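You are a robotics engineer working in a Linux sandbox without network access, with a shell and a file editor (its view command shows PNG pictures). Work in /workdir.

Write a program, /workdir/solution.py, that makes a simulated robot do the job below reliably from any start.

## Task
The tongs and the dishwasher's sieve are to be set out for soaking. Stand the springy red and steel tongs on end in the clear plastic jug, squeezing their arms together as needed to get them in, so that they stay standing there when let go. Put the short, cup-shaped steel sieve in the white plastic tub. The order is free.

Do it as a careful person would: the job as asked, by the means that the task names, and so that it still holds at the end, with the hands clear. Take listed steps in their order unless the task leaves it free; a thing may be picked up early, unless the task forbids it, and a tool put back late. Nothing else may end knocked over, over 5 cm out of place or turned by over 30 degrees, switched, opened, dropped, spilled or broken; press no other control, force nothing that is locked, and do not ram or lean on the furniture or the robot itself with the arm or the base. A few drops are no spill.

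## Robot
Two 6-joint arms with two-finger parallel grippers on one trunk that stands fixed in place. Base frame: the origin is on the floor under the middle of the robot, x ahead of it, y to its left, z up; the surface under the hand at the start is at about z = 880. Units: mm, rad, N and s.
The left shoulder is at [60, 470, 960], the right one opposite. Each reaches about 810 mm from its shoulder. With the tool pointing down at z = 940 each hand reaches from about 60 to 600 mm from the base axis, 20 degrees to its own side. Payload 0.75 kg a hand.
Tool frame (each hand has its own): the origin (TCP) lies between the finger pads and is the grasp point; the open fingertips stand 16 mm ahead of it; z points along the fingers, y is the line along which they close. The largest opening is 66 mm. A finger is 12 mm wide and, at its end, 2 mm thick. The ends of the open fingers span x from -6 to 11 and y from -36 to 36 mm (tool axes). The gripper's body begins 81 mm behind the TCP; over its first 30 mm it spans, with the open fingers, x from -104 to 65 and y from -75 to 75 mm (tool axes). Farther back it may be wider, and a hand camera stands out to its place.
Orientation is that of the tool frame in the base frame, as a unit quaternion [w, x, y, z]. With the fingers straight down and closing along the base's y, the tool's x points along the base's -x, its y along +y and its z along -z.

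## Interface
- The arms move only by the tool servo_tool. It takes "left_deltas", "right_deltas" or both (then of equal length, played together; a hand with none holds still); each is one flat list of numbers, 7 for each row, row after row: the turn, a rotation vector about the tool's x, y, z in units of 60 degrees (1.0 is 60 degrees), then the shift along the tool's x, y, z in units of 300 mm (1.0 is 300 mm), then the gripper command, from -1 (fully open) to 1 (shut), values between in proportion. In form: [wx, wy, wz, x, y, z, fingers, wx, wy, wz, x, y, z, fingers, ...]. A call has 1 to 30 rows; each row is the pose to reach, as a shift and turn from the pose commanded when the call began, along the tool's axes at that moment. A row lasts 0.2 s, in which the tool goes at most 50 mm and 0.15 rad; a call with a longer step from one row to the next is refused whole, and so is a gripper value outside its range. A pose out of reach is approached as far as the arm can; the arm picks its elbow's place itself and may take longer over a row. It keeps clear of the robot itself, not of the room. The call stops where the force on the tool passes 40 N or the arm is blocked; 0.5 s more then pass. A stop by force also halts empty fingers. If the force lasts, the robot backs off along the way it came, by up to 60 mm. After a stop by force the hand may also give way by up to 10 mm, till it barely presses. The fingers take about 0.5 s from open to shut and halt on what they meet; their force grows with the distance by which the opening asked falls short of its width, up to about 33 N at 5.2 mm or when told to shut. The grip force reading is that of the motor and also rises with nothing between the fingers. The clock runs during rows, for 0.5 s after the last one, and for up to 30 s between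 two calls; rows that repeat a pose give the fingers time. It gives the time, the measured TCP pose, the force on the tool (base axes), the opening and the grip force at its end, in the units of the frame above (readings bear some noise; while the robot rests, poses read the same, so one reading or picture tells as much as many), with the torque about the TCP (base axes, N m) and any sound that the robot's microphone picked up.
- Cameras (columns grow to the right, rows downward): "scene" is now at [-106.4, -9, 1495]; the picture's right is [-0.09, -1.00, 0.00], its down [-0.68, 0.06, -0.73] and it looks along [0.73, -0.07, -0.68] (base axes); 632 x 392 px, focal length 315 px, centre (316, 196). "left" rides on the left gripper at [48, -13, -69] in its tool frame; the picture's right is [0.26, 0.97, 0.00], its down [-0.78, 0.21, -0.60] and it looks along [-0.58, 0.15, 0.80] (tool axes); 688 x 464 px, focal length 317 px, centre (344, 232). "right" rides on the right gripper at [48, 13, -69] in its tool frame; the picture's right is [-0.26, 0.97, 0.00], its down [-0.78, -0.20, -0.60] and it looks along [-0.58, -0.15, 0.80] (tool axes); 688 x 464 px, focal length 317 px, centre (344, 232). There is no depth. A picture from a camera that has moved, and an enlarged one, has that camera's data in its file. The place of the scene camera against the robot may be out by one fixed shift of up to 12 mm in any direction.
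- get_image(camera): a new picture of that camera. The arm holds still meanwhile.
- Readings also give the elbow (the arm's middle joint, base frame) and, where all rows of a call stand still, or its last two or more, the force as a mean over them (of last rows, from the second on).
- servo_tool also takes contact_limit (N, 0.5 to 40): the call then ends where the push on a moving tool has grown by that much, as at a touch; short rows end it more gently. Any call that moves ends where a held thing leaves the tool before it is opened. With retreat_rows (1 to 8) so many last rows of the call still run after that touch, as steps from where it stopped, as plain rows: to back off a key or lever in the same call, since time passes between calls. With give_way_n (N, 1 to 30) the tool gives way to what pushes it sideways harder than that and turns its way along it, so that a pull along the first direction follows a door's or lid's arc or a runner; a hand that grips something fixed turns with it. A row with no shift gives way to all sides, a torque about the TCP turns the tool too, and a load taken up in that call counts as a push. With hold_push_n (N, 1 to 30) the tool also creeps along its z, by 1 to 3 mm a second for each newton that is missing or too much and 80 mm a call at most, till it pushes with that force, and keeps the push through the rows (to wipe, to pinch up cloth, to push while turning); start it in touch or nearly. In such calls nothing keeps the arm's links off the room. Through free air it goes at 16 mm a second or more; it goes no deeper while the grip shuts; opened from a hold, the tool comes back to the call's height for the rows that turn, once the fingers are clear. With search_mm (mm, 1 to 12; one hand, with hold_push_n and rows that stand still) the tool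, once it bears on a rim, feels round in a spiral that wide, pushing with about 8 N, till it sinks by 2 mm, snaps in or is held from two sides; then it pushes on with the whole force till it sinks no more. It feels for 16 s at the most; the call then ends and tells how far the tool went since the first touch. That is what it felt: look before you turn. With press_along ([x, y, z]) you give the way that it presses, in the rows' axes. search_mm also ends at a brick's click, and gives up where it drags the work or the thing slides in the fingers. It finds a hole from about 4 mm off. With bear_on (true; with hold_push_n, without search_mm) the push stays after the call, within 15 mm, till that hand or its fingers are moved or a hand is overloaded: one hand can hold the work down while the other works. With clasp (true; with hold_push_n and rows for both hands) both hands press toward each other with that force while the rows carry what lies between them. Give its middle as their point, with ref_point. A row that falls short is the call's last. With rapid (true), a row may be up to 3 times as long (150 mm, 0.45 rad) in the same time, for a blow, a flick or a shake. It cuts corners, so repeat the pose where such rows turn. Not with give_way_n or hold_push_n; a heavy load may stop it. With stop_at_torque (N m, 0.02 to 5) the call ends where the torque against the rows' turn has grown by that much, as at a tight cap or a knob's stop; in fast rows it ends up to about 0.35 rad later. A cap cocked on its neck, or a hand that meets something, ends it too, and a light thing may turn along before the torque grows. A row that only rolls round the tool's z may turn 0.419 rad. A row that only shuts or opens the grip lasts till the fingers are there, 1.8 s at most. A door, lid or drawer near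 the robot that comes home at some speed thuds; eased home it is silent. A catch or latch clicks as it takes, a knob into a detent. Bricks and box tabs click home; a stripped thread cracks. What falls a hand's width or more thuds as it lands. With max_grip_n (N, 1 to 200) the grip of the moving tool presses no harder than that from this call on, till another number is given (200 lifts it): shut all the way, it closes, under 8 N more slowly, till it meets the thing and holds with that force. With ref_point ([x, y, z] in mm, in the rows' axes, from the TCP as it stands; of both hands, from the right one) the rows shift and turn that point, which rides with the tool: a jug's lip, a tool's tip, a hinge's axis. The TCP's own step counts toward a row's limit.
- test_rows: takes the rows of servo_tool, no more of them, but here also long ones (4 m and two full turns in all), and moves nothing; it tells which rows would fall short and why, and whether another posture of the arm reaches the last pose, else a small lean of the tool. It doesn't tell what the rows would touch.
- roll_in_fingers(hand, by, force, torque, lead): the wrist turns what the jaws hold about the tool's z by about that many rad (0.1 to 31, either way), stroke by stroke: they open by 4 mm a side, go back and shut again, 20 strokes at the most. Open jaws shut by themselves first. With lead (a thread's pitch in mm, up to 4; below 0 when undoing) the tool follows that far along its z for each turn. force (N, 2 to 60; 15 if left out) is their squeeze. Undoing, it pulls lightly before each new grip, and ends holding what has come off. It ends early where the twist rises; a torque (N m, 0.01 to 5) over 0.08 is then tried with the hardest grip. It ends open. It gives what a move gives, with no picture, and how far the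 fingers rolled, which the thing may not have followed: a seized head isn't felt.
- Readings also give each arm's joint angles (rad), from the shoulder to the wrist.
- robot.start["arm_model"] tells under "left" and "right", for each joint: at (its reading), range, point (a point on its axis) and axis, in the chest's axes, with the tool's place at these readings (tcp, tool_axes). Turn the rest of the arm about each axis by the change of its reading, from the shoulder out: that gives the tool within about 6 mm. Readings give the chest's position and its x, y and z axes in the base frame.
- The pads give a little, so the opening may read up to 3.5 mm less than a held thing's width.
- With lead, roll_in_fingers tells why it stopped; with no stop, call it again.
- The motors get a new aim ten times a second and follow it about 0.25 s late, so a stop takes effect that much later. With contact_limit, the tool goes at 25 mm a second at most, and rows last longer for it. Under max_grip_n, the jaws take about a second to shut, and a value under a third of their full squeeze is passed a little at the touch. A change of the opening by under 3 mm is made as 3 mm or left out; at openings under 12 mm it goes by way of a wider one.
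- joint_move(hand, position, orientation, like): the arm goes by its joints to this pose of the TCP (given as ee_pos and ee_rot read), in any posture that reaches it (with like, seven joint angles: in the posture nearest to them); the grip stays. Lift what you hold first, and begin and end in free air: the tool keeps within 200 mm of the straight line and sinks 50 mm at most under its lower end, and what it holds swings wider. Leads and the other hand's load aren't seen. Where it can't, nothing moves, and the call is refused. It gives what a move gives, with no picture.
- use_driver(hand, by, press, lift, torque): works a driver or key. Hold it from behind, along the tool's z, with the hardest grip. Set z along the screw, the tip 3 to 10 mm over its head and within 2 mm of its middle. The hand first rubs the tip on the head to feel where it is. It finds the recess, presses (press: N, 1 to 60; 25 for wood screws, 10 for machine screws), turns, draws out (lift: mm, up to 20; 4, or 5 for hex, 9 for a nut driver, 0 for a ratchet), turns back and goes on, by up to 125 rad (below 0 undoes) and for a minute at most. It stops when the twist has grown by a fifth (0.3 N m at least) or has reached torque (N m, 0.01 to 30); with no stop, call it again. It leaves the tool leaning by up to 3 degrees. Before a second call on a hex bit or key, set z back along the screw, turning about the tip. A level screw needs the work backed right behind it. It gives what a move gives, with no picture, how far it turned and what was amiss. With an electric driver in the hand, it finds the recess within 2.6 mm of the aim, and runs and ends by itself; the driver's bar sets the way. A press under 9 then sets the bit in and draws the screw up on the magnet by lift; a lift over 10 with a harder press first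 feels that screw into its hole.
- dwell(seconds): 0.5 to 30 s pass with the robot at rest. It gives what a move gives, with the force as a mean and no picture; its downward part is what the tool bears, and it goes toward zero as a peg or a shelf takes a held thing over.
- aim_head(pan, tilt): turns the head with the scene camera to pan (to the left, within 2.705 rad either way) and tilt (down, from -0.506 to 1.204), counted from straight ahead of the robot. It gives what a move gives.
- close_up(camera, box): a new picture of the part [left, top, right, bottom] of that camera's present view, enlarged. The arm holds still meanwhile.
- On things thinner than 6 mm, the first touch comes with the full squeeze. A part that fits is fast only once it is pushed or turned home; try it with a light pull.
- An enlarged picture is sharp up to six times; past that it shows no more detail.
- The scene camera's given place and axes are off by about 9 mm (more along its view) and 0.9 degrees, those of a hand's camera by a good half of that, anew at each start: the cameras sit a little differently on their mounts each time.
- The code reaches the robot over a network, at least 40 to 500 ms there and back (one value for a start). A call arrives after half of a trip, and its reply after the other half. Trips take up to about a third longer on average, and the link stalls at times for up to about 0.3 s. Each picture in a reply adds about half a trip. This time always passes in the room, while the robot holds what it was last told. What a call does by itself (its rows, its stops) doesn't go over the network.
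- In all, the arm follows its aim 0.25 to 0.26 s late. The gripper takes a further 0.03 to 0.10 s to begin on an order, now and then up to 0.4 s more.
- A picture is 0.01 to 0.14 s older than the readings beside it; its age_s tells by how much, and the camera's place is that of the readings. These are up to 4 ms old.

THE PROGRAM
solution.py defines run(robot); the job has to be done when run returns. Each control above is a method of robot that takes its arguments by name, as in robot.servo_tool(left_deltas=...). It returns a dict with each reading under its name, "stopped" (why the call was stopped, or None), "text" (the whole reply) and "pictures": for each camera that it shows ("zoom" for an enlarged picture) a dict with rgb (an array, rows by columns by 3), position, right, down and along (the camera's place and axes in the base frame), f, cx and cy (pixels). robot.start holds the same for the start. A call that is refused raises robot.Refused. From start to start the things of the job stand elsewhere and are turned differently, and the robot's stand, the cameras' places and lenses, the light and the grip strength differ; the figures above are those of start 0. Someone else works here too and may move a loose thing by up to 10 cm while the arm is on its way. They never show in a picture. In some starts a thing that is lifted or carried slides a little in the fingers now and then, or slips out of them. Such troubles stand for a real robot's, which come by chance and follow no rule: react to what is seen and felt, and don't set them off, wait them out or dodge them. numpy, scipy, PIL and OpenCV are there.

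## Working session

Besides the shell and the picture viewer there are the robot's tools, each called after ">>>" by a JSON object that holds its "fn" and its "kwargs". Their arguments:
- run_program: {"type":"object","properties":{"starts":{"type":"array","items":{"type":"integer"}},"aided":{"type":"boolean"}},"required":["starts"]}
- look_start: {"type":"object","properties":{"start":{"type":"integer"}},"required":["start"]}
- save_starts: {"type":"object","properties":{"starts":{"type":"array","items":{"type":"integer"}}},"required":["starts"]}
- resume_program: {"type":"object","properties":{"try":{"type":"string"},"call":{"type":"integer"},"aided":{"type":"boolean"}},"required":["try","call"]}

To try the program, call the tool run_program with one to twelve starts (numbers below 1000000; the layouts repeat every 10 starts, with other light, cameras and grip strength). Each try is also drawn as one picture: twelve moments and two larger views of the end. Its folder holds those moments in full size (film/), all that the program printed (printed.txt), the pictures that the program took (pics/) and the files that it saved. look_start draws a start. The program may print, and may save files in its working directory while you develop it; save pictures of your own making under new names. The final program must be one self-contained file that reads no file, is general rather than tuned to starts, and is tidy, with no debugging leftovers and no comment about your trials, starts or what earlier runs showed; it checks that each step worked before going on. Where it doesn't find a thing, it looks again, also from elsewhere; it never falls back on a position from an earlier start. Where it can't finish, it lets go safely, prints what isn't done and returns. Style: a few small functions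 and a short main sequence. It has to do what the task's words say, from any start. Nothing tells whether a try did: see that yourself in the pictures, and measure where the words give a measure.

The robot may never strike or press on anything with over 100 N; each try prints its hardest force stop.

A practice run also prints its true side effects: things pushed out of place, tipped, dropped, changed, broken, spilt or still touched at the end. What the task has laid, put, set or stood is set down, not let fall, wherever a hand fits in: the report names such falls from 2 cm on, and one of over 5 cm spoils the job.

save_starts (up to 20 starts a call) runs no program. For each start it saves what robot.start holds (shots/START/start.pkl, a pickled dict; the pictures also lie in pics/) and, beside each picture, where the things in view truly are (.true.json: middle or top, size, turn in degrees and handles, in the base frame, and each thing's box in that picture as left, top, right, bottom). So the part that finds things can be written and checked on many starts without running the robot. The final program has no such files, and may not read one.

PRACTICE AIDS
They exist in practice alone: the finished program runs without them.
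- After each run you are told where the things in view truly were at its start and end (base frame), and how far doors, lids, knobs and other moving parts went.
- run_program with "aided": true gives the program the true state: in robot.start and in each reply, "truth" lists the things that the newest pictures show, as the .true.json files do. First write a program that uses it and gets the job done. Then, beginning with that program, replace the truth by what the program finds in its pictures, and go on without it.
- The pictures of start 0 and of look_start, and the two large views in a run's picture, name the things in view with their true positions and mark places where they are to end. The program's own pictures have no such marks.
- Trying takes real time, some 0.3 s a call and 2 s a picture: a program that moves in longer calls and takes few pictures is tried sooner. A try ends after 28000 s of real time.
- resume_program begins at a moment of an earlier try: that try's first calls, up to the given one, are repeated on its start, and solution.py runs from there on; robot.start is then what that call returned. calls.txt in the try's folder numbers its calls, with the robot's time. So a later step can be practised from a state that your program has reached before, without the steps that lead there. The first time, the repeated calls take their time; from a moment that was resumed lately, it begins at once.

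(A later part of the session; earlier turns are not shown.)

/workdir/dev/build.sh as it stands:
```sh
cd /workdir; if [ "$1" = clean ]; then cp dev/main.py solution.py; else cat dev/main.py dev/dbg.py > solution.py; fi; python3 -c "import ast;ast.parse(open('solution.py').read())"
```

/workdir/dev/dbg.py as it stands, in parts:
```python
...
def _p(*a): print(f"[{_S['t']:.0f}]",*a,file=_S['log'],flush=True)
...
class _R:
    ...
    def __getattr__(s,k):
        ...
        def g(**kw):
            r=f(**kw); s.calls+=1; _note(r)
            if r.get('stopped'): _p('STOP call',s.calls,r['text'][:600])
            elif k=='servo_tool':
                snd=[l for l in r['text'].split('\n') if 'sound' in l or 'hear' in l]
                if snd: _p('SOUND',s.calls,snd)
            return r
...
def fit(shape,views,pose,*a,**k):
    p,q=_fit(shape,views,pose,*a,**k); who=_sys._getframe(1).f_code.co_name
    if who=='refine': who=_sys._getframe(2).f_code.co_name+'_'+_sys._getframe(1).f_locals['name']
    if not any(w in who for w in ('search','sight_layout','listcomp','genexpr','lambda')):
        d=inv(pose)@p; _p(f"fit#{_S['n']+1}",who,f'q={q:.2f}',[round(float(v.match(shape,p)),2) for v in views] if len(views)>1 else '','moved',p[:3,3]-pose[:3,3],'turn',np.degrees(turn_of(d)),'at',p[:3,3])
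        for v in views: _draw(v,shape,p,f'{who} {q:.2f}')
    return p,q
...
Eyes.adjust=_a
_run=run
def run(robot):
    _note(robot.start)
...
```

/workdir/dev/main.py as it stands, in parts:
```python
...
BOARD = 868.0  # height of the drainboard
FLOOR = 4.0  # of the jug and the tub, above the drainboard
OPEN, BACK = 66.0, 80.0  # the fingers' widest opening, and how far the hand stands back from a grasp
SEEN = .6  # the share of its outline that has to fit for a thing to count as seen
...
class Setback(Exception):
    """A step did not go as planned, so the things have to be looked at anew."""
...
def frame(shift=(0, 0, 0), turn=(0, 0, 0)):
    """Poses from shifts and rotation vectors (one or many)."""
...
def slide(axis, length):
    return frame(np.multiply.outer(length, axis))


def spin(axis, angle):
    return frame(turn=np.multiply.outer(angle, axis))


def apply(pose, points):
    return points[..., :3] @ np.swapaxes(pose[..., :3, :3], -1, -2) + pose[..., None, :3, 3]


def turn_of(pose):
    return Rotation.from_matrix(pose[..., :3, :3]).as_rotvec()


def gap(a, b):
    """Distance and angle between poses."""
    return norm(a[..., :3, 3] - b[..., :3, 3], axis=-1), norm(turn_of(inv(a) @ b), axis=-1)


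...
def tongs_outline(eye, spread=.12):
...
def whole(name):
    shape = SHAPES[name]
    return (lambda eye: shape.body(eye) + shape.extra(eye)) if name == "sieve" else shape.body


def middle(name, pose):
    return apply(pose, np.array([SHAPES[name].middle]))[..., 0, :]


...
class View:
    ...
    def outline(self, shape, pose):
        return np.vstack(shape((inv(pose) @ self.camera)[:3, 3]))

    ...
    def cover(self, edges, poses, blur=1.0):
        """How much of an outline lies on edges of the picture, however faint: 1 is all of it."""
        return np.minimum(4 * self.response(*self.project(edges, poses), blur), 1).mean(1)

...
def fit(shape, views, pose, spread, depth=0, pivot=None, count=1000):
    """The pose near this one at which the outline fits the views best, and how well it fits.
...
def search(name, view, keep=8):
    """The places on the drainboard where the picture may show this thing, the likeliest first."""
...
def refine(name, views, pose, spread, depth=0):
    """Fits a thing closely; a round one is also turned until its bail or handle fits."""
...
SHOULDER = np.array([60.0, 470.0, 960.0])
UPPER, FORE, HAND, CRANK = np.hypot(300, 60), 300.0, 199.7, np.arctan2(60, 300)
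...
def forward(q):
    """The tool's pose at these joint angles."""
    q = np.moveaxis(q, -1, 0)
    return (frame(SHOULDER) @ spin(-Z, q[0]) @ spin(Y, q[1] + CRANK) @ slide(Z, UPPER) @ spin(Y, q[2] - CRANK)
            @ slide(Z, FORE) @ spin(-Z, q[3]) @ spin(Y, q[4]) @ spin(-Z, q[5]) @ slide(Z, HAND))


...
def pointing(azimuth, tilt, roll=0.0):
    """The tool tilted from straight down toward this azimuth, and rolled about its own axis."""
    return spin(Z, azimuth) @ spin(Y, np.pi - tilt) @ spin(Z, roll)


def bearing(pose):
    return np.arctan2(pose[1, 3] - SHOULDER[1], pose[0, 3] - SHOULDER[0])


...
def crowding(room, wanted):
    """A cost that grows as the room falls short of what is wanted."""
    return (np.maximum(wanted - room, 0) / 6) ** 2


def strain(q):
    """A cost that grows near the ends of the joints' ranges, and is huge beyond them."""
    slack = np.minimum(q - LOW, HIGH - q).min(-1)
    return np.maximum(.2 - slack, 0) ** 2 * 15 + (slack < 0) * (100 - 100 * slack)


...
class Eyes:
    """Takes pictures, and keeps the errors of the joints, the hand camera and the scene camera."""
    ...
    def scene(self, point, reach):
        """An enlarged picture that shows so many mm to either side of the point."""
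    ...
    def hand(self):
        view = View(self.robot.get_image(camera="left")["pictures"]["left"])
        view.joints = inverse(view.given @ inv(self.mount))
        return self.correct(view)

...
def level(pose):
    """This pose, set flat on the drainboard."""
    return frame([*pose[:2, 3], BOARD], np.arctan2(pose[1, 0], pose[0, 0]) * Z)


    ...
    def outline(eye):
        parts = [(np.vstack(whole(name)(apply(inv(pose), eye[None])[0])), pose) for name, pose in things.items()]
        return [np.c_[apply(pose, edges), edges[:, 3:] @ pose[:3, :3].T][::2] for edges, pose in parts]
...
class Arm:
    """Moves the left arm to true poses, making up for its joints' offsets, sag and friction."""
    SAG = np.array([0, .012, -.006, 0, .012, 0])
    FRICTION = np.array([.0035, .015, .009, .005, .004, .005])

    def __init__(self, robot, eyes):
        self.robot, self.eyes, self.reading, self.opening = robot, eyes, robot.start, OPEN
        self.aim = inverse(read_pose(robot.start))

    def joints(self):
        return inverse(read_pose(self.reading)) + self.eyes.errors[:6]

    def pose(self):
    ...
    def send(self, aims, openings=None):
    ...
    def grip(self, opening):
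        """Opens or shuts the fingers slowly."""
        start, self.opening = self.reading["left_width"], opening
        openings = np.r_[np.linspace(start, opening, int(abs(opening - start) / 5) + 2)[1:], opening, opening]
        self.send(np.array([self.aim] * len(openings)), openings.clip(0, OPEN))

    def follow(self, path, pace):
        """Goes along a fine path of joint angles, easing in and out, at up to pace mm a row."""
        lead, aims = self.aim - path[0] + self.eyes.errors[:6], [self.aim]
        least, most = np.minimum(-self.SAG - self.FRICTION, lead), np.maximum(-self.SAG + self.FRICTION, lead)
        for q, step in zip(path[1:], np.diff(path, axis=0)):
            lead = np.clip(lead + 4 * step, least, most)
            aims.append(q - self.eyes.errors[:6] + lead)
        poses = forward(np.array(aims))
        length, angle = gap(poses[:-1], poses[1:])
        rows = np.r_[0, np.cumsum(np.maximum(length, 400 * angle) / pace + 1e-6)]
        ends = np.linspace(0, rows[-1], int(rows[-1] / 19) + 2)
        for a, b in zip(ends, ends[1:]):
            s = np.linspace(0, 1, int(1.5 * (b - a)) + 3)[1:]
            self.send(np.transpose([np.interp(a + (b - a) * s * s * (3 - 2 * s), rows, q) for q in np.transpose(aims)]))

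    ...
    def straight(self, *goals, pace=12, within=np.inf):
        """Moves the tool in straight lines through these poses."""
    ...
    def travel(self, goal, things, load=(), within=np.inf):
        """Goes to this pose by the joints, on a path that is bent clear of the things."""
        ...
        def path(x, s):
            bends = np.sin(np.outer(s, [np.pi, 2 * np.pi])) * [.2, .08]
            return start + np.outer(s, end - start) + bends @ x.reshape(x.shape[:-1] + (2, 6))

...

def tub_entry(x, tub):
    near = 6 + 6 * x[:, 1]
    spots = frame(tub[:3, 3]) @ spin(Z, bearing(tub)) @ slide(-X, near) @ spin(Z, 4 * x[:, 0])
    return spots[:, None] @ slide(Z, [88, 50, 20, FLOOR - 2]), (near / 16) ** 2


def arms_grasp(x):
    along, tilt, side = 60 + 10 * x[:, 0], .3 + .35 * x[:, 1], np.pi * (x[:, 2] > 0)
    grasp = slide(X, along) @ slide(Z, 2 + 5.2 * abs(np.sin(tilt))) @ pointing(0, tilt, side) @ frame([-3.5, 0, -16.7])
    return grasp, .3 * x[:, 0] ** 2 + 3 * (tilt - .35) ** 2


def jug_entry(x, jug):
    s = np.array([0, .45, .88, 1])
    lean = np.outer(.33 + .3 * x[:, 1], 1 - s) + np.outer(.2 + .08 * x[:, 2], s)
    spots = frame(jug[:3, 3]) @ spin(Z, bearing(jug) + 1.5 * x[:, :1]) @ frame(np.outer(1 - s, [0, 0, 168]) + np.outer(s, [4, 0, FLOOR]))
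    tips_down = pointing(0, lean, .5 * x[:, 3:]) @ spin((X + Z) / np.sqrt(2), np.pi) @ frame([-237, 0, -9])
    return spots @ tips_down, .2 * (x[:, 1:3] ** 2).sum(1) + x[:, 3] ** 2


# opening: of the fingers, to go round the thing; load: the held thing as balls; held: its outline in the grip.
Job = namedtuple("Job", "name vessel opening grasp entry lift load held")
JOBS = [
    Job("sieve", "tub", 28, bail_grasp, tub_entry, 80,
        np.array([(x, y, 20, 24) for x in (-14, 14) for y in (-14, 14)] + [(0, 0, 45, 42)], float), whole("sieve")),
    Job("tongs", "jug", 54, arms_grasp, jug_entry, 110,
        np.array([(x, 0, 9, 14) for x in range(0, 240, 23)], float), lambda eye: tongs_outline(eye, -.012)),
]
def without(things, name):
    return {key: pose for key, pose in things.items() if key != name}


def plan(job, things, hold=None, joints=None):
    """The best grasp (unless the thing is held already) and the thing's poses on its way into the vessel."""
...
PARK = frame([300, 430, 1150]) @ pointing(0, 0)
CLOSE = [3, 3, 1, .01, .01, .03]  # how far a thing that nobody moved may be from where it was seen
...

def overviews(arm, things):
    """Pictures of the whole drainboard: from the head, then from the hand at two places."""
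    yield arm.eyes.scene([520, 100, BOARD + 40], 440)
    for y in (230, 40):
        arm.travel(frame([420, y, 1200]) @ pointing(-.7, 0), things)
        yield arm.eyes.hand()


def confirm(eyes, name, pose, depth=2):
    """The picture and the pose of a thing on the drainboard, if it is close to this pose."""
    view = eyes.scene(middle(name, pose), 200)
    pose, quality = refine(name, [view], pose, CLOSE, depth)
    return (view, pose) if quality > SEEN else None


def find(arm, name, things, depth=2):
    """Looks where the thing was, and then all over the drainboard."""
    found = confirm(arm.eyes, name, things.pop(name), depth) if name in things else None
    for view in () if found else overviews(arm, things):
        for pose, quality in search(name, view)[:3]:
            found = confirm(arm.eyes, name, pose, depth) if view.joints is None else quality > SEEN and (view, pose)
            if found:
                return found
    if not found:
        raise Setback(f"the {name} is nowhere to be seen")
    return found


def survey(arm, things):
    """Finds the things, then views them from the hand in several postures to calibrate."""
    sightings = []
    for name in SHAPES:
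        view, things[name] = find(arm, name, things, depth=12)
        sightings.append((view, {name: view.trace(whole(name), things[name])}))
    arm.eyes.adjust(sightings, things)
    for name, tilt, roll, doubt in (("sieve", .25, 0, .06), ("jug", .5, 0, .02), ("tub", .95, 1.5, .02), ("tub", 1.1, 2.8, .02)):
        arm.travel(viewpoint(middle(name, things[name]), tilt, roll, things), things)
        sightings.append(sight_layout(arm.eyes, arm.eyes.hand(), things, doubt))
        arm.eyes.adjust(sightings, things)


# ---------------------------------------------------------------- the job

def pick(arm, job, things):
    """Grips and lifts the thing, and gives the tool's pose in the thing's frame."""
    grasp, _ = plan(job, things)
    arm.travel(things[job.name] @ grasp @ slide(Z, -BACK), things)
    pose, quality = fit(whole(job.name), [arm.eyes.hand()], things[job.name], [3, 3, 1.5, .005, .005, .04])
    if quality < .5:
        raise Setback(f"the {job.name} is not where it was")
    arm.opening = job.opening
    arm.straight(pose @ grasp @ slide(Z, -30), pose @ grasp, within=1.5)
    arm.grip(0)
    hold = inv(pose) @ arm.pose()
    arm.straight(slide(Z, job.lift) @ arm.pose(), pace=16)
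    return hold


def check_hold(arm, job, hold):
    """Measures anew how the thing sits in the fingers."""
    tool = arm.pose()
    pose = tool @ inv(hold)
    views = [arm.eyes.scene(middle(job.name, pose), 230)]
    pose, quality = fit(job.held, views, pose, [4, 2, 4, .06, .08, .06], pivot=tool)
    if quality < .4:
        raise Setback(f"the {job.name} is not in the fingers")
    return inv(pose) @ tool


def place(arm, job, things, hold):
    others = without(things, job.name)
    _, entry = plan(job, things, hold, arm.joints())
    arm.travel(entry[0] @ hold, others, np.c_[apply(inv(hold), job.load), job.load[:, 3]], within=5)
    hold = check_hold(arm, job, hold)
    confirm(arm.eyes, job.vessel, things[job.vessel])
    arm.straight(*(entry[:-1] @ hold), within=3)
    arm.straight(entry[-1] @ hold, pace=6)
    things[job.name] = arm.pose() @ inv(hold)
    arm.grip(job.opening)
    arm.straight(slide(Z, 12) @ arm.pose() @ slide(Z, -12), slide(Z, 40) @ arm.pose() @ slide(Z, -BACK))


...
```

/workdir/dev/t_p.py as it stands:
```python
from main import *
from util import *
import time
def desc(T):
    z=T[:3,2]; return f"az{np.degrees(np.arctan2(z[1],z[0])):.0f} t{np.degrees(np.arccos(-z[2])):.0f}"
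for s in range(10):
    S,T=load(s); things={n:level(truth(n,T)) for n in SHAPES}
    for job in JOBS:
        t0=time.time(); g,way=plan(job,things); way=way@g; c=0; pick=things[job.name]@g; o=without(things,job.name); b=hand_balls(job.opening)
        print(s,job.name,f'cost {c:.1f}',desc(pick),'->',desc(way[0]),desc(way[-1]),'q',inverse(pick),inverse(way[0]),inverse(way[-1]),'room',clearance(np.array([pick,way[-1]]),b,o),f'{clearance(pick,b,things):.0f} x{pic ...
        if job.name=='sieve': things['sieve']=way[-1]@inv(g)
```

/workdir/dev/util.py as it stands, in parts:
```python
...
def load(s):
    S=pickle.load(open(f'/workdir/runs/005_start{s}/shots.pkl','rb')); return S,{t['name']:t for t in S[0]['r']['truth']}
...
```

View /workdir/dev/a.png

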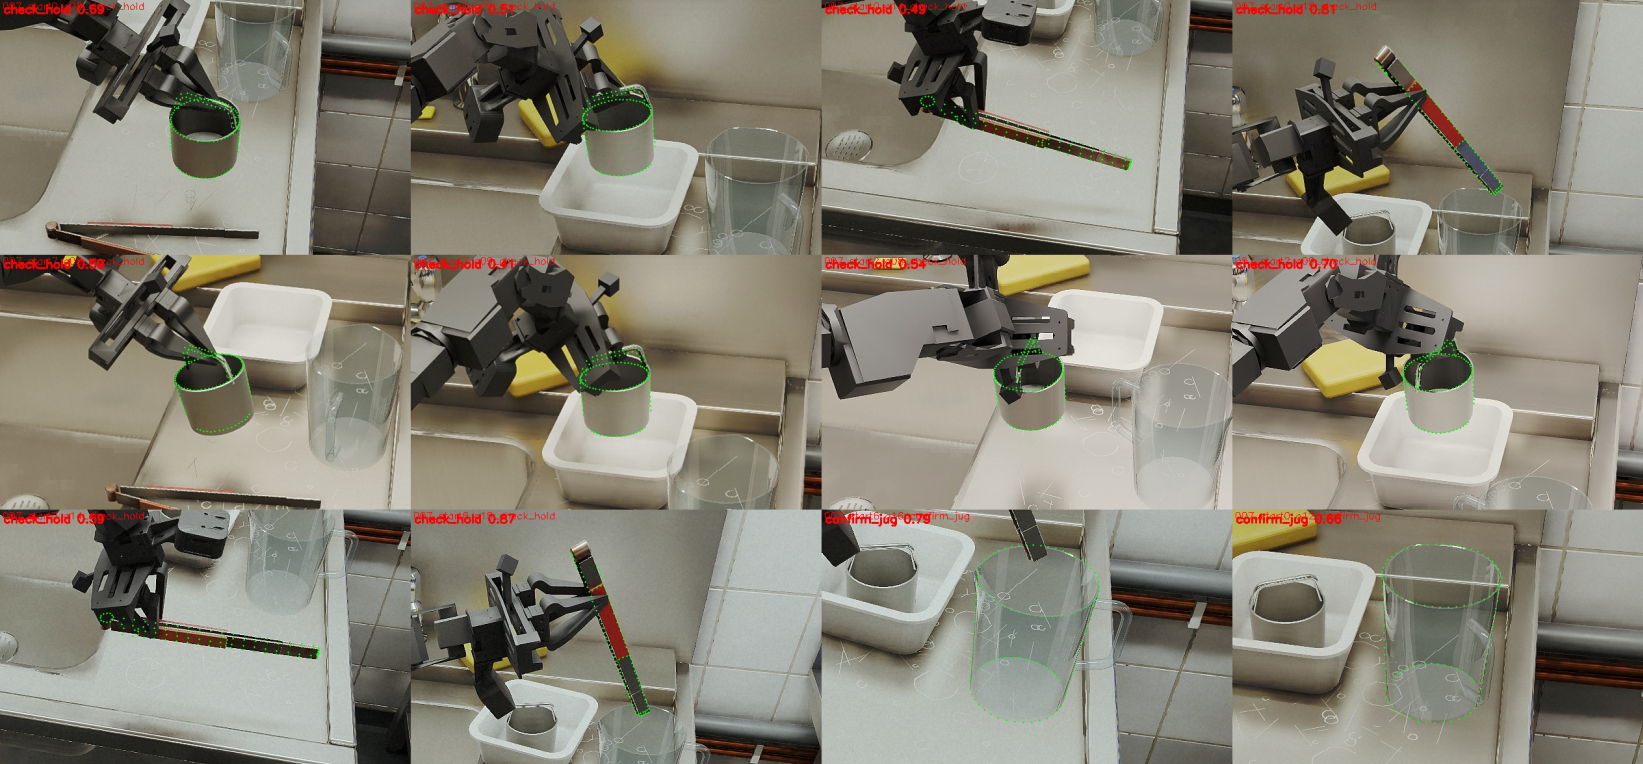

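```bash
cd /workdir/dev; cat > t_f2.py <<'E'
from main import *
import pickle
np.set_printoptions(precision=1,suppress=True,linewidth=200)
R=pickle.load(open('fr.pkl','rb')); q=R[:,4:10]; T=forward(q); r=norm(T[:,:2,3]-SHOULDER[:2],axis=1)/1000
for j in range(6):
    k=R[:,0]==j; y=R[k,2]*1000; d=R[k,1]
    for A in (np.c_[np.ones(k.sum()),r[k],d],np.c_[np.ones(k.sum()),r[k],d,d*r[k]]):
        c=least_squares(lambda c:(A@c-y)/3,np.zeros(A.shape[1]),loss='soft_l1').x; print(j,c,'sd %.1f'%(A@c-y).std(),end='   ')
    print()
E
python3 t_f2.py
```

```text
0 [ 10.8 -17.    0.6] sd 4.5   0 [  8.5 -12.1  -5.7  12.7] sd 4.2   
1 [ 19.5 -59.9  17.6] sd 4.5   1 [ 15.7 -53.5  11.2  13.2] sd 4.2   
2 [-8.4 14.2  7.4] sd 5.3   2 [-9.6 16.4  9.4 -4. ] sd 5.2   
3 [-12.5  14.8   1.1] sd 11.9   3 [ -6.3   3.8  12.3 -23.3] sd 11.6   
4 [  5.6 -16.7   4. ] sd 4.5   4 [  4.9 -15.8   6.   -4.7] sd 4.5   
5 [ 14.2 -24.    2.7] sd 8.4   5 [ 13.2 -22.3   0.5   4.3] sd 8.4   
```

```bash
cd /workdir/dev; python3 - <<'E'
s=open('main.py').read()
def rep(a,b):
    global s
    assert s.count(a)==1,(a,s.count(a)); s=s.replace(a,b)
rep('''    SAG = np.array([0, .012, -.006, 0, .012, 0])
    FRICTION = np.array([.0035, .015, .009, .005, .004, .005])
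''','''    LEAD = np.array([2, 19, -8, -4, -3, 2]) * 1e-3  # of a joint's aim over its angle: this much,
    SAG = np.array([0, -60, 14, 0, 0, 0]) * 1e-6  # plus this for each mm of reach,
    FRICTION = np.array([2, 17, 7, 3, 4, 3]) * 1e-3  # plus this the way that it turns
''')
rep('''        lead, aims = self.aim - path[0] + self.eyes.errors[:6], [self.aim]
        least, most = np.minimum(-self.SAG - self.FRICTION, lead), np.maximum(-self.SAG + self.FRICTION, lead)
        for q, step in zip(path[1:], np.diff(path, axis=0)):
            lead = np.clip(lead + 4 * step, least, most)
            aims.append(q - self.eyes.errors[:6] + lead)
''','''        reach = norm(forward(path)[:, :2, 3] - SHOULDER[:2], axis=1)
        aims = path - self.eyes.errors[:6] + self.LEAD + np.outer(reach, self.SAG)
        drag = self.aim - aims[0]
        least, most = np.minimum(-self.FRICTION, drag), np.maximum(self.FRICTION, drag)
        for aim, step in zip(aims, np.diff(path, axis=0, prepend=path[:1])):
            drag = np.clip(drag + 3 * step, least, most)
            aim += drag
''')
rep("poses = forward(np.array(aims))","poses = forward(aims)")
rep("for q in np.transpose(aims)]","for q in aims.T]")
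rep('''        """Opens or shuts the fingers slowly."""
        start, self.opening = self.reading["left_width"], opening
        openings = np.r_[np.linspace(start, opening, int(abs(opening - start) / 5) + 2)[1:], opening, opening]
        self.send(np.array([self.aim] * len(openings)), openings.clip(0, OPEN))
''','''        """Opens or shuts the fingers slowly, but for the narrowest stretch, where they take no small steps."""
        start, self.opening = self.reading["left_width"], opening
        steps = np.linspace(start, opening, int(abs(opening - start) / 4) + 2)[1:]
        openings = np.r_[steps[(steps > 14) & (steps < OPEN)], opening, opening, opening]
        self.send(np.array([self.aim] * len(openings)), openings)

    def holding(self):
        return self.opening == 0 and self.reading["left_width"] > .8
''')
rep('''    return np.maximum(.2 - slack, 0) ** 2 * 15 + (slack < 0) * (100 - 100 * slack)''','''    stretch = np.maximum(CRANK + .75 - q[..., 2], 0)  # a stretched arm takes its own friction for a push
    return 15 * np.maximum(.2 - slack, 0) ** 2 + 25 * stretch ** 2 + (slack < 0) * (100 - 100 * slack)''')
rep('''    return (np.maximum(wanted - room, 0) / 6) ** 2''','''    return (np.maximum(wanted - room, 0) / 6) ** 2 + np.maximum(-3 - room, 0) ** 2 / 2''')
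a=s.index('def tub_entry(');b=s.index('def arms_grasp(')
s=s[:a]+'''def tub_entry(x, tub):
    near, lean = 6 + 6 * x[:, 1:2], np.outer(.15 + .15 * x[:, 2], [1, .6, .2, 0])
    spots = frame(tub[:3, 3]) @ spin(Z, bearing(tub)) @ slide(-X, near) @ slide(Z, [86, 50, 20, FLOOR - 2] + 38 * lean)
    return spots @ spin(-Y, lean) @ spin(Z, 4 * x[:, :1]), (near[:, 0] / 16) ** 2 + 6 * lean[:, 0] ** 2


'''+s[b:]
rep("s = np.array([0, .45, .88, 1])","s = np.array([0, .45, .85, 1])")
rep('''    "tongs", "jug"''' if False else '''Job = namedtuple("Job", "name vessel opening grasp entry lift load held")''','''Job = namedtuple("Job", "name vessel opening grasp entry lift load held play")''')
rep('''whole("sieve")),''','''whole("sieve"),
        [6, 3, 6, .15, .15, .08]),''')
rep('''lambda eye: tongs_outline(eye, -.012)),''','''lambda eye: tongs_outline(eye, -.012),
        [8, 2, 5, .02, .22, .02]),''')
a=s.index('def overviews(');b=s.index('def survey(')
s=s[:a]+'''def overviews(arm, things):
    """Pictures of the whole drainboard: from the head, then from the hand at two places."""
    yield arm.eyes.scene([520, 100, BOARD + 40], 440)
    for y in () if arm.holding() else (230, 40):
        arm.travel(frame([420, y, 1200]) @ pointing(-.7, 0), things)
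        yield arm.eyes.hand()


def confirm(eyes, name, pose, depth=2):
    """The picture and the pose of a thing, if it is to be seen close to this pose."""
    view = eyes.scene(middle(name, pose), 200)
    pose, quality = refine(name, [view], pose, CLOSE, depth)
    return (view, pose) if quality > SEEN else None


def find(arm, name, things, depth=2):
    """Looks where the thing was, then all over the drainboard; notes its pose and gives the picture."""
    def sightings():
        if name in things:
            yield confirm(arm.eyes, name, things[name], depth)
        for view in overviews(arm, things):
            for pose, quality in search(name, view)[:3]:
                yield confirm(arm.eyes, name, pose, depth) if view.joints is None else quality > SEEN and (view, pose)

    for view, things[name] in filter(None, sightings()):
        return view
    raise Setback(f"the {name} is nowhere to be seen")


def is_done(arm, job, things):
    """Finds the vessel and the thing, and tells whether it stands in there."""
    find(arm, job.vessel, things)
    vessel = things[job.vessel] = level(things[job.vessel])
    if job.name == "tongs" and stands_in(arm.eyes, vessel, things):
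        return True
    find(arm, job.name, things)
    things[job.name] = level(things[job.name])
    return job.name == "sieve" and abs((inv(vessel) @ things[job.name])[:2, 3]).max() < 45


def stands_in(eyes, jug, things):
    """Whether the open tongs are to be seen standing in the jug, leaning any way."""
    view = eyes.scene(jug[:3, 3] + 125 * Z, 260)
    azimuth, lean, twist = (grid.ravel() for grid in np.meshgrid(np.arange(0, 6.28, .09), np.arange(.1, .5, .06), np.arange(0, 6.28, .3)))
    poses = frame(jug[:3, 3] + FLOOR * Z) @ spin(Z, azimuth) @ slide(X, 140 * np.tan(lean) - 44) @ tips_down(lean, twist)
    scores = np.concatenate([view.cover(view.outline(tongs_outline, row[0])[::2], row, 2.8) for row in np.array_split(poses, 8)])
    pose, quality = max((fit(tongs_outline, [view], pose, [3, 5, 5, .15, .03, .03], count=500)
                         for pose in poses[np.argsort(-scores)[:30:5]]), key=lambda f: f[1])
    if quality > SEEN:
        things["tongs"] = pose
    return quality > SEEN


'''+s[b:]
rep('''        view, things[name] = find(arm, name, things, depth=12)''','''        view = find(arm, name, things, depth=12)''')
rep('''    tips_down = pointing(0, lean, .5 * x[:, 3:]) @ spin((X + Z) / np.sqrt(2), np.pi) @ frame([-237, 0, -9])
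    return spots @ tips_down, .2''','''    return spots @ tips_down(lean, .5 * x[:, 3:]), .2''')
rep('''def jug_entry(''','''def tips_down(lean, twist):
    """The tongs on their tips at the origin, leaning toward -x."""
    return pointing(0, lean, twist) @ spin((X + Z) / np.sqrt(2), np.pi) @ frame([-237, 0, -9])


def jug_entry(''')
a=s.index('# ---------------------------------------------------------------- the job')
s=s[:a]+'''# ---------------------------------------------------------------- the job
# A hold is the tool's pose in the frame of the thing that it grips.

def withdraw(arm, things):
    """Lets go, backs away from whatever is near and parks the arm out of sight."""
    if arm.opening == 0:
        arm.grip(OPEN)
    tool = arm.pose()
    if tool[2, 3] < BOARD + 250:
        arm.straight(slide(Z, 12) @ tool @ slide(Z, -12), slide(Z, 45) @ tool @ slide(Z, -BACK), pace=16)
    arm.opening = OPEN
    if gap(arm.pose(), PARK)[0] > 30:
        arm.travel(PARK, things)


def pick(arm, job, things):
    """Has a close look at the thing, grips it and gives the hold."""
    grasp, _ = plan(job, things)
    arm.travel(things[job.name] @ grasp @ slide(Z, -BACK), things)
    pose, quality = fit(whole(job.name), [arm.eyes.hand()], things[job.name], [3, 3, 1.5, .005, .005, .04])
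    if quality < .5:
        raise Setback(f"the {job.name} is not where it was")
    things[job.name], arm.opening = pose, job.opening
    arm.straight(pose @ grasp @ slide(Z, -30), pose @ grasp, within=2)
    arm.grip(0)
    if not arm.holding():
        raise Setback(f"the fingers missed the {job.name}")
    return inv(pose) @ arm.pose()


def check_hold(arm, job, hold):
    """Looks whether the thing has slid in the fingers, and gives the hold as it is now."""
    if not arm.holding():
        raise Setback(f"the {job.name} slipped out")
    tool = arm.pose()
    pose = tool @ inv(hold)
    views = [arm.eyes.scene(middle(job.name, pose), 230)]
    same = fit(job.held, views, pose, [1.5, 1.5, 1.5, .01, .01, .01], pivot=tool)
    slid = max((fit(job.held, views, pose, job.play, pivot=tool) for _ in range(2)), key=lambda f: f[1])
    return inv((slid if slid[1] > same[1] + .1 else same)[0]) @ tool


def carry(arm, job, pose, things, hold):
    arm.travel(pose @ hold, without(things, job.name), np.c_[apply(inv(hold), job.load), job.load[:, 3]], within=6)


def set_down(arm, job, entry, things, hold):
    """Lowers the thing through these poses, with a look at the hold on the way, and opens the fingers."""
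    for pose in entry[1:-1]:
        arm.straight(pose @ hold, within=7)
        hold = check_hold(arm, job, hold)
    arm.straight(entry[-1] @ hold, pace=7)
    things[job.name] = arm.pose() @ inv(hold)
    arm.grip(job.opening)


def transfer(arm, job, things):
    """Brings the thing into its vessel; where that fails, it is put back."""
    hold = pick(arm, job, things)
    way_back = slide(Z, [job.lift, 20, 0]) @ things[job.name]
    arm.straight(way_back[0] @ hold, pace=16)
    for _ in range(5):
        try:
            hold = check_hold(arm, job, hold)
            _, entry = plan(job, things, hold, arm.joints())
            carry(arm, job, entry[0], things, hold)
            planned, hold = hold, check_hold(arm, job, hold)
            if not confirm(arm.eyes, job.vessel, things[job.vessel]):
                carry(arm, job, way_back[0], things, hold)
                find(arm, job.vessel, things)
            elif gap(inv(planned), inv(hold))[1] < .2:
                arm.straight(entry[0] @ hold, within=7)
                return set_down(arm, job, entry, things, hold)
        except Setback as trouble:
            if not arm.holding():
                raise
            print(trouble)
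            arm.straight(slide(Z, 40) @ arm.pose())
    carry(arm, job, way_back[0], things, hold)
    set_down(arm, job, way_back, things, hold)


def run(robot):
    arm, things, left, surveyed = Arm(robot, Eyes(robot)), {}, JOBS, False
    for _ in range(10):
        try:
            withdraw(arm, things)
            if not surveyed:
                survey(arm, things)
                surveyed = True
                continue
            left = [job for job in JOBS if not is_done(arm, job, things)]
            if not left:
                return
            transfer(arm, left[0], things)
        except Setback as trouble:
            print(trouble)
    withdraw(arm, things)
    print("Not done:", ", ".join(f"the {job.name} into the {job.vessel}" for job in left))
'''
open('main.py','w').write(s)
d=open('dbg.py').read()
d=d.replace("""    if who=='refine':""","""    if who=='<genexpr>': who=_sys._getframe(2).f_code.co_name+'2'
    if who=='refine':""").replace("_p('STOP call',s.calls,r['text'][:600])","_p('STOP call',s.calls,r['stopped'],r.get('left_force'),r.get('left_joint angles'))")
d=d.replace("_run=run\n","""_ch=check_hold
def check_hold(arm,job,hold):
    h=_ch(arm,job,hold); d=hold@inv(h); p=arm.pose()@inv(h)
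    _p('HOLD',job.name,'tool in thing',h[:3,3],'change',np.degrees(turn_of(d)),'thing mid',middle(job.name,p),'tilt %.0f'%np.degrees(np.arccos(p[2,2]))); return h
_run=run
""")
open('dbg.py','w').write(d)
E
OMP_NUM_THREADS=1 python3 t_p.py | grep sieve | cut -c1-200; sh build.sh
```

```text
0 sieve cost 0.0 az-92 t57 -> az-43 t62 az-45 t57 q [0.5 0.4 1.7 1.2 0.9 0.8] [0.2 0.7 0.9 0.8 0.7 1.6] [0.2 0.8 0.9 0.8 0.6 1.6] room [44.6  6. ] 4 x443 1.1s
1 sieve cost 0.0 az-100 t64 -> az-47 t70 az-48 t64 q [0.4 0.7 1.3 1.2 1.2 1. ] [0.4 0.7 0.9 1.  0.5 1.7] [0.4 0.9 0.9 1.  0.5 1.7] room [17.5  5.4] 8 x501 1.1s
2 sieve cost 0.0 az-8 t52 -> az-31 t59 az-31 t52 q [ 0.6  0.2  1.9 -1.2  0.4  1.7] [ 0.4  0.7  0.9  0.3  0.5 -0.1] [ 0.4  0.8  0.9  0.2  0.5 -0.1] room [54.1  4.8] 7 x518 1.1s
3 sieve cost 0.0 az-103 t63 -> az-47 t70 az-48 t63 q [0.5 0.6 1.5 1.3 1.1 1.7] [0.4 0.7 0.9 1.  0.5 2.6] [0.4 0.9 0.9 0.9 0.5 2.6] room [27.9  5.5] 4 x429 1.2s
4 sieve cost 0.0 az-90 t53 -> az-56 t57 az-58 t53 q [0.3 0.4 1.7 1.1 1.1 1.3] [0.4 0.7 0.9 0.7 0.8 2.2] [0.4 0.8 1.  0.8 0.7 2.1] room [42.9 14.2] 10 x477 1.2s
5 sieve cost 0.0 az-45 t60 -> az-43 t68 az-44 t60 q [0.3 0.2 2.1 1.9 0.4 1.4] [0.4 0.7 1.  0.9 0.5 2.5] [0.4 0.9 0.9 0.8 0.5 2.7] room [29.8  5.3] 6 x512 1.1s
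6 sieve cost 0.0 az-109 t55 -> az-51 t60 az-52 t55 q [0.6 0.7 1.2 1.  1.2 0.9] [0.4 0.7 0.9 0.7 0.7 1.7] [0.4 0.8 0.9 0.8 0.6 1.7] room [24.7  6. ] 4 x428 1.0s
7 sieve cost 0.0 az-99 t60 -> az-43 t65 az-45 t60 q [0.2 0.6 1.4 1.1 1.3 0.6] [0.3 0.7 0.9 0.9 0.6 1.6] [0.3 0.8 0.9 0.9 0.6 1.5] room [37.5  5.5] 4 x513 0.9s
8 sieve cost 0.0 az-22 t56 -> az-28 t63 az-29 t56 q [ 1.   0.4  1.7 -1.3  0.5 -1. ] [ 0.5  0.7  0.9  0.1  0.4 -2.7] [ 0.5  0.9  0.8  0.1  0.5 -2.7] room [27.9 10.2] 4 x448 1.1s
9 sieve cost 0.0 az-71 t63 -> az-43 t70 az-44 t63 q [0.3 0.1 2.2 1.6 0.8 0.4] [0.3 0.7 1.  1.  0.5 1.4] [0.3 0.9 0.9 1.  0.5 1.4] room [30.8  4.9] 3 x421 1.3s
```

```bash
cd /workdir/dev; cat > summ.py <<'E'
import sys,glob,re
for d in sorted(glob.glob(f'/workdir/runs/{sys.argv[1]}_start*'),key=lambda p:int(p.split('start')[1])):
    L=open(d+'/log.txt').read().split('\n'); ev=[]
    for l in L:
        if 'STOP' in l: ev.append(l[:150])
        elif 'SOUND' in l: ev.append(l.split(']')[0]+'] '+l.split("heard:")[-1].strip(" ']"))
        elif 'HOLD' in l:
            ch=[float(v) for v in l.split('change [')[1].split(']')[0].split()]
            if max(map(abs,ch))>4: ev.append(l.split(' tool')[0]+' '+str(ch))
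        elif 'Error' in l: ev.append(l)
    q={}
    for l in L:
        m=re.search(r'fit#\d+ (\S+) q=(\S+)',l)
        if m: q.setdefault(m[1],[]).append(float(m[2]))
    print(d.split('/')[-1],L[-2].split(']')[0]+']','| '.join(ev))
    if len(sys.argv)>2: print('    ',' '.join(f"{k.replace('confirm_','')}:{min(v):.2f}-{max(v):.2f}" for k,v in q.items()))
E
echo
```

```text
(no output)
```

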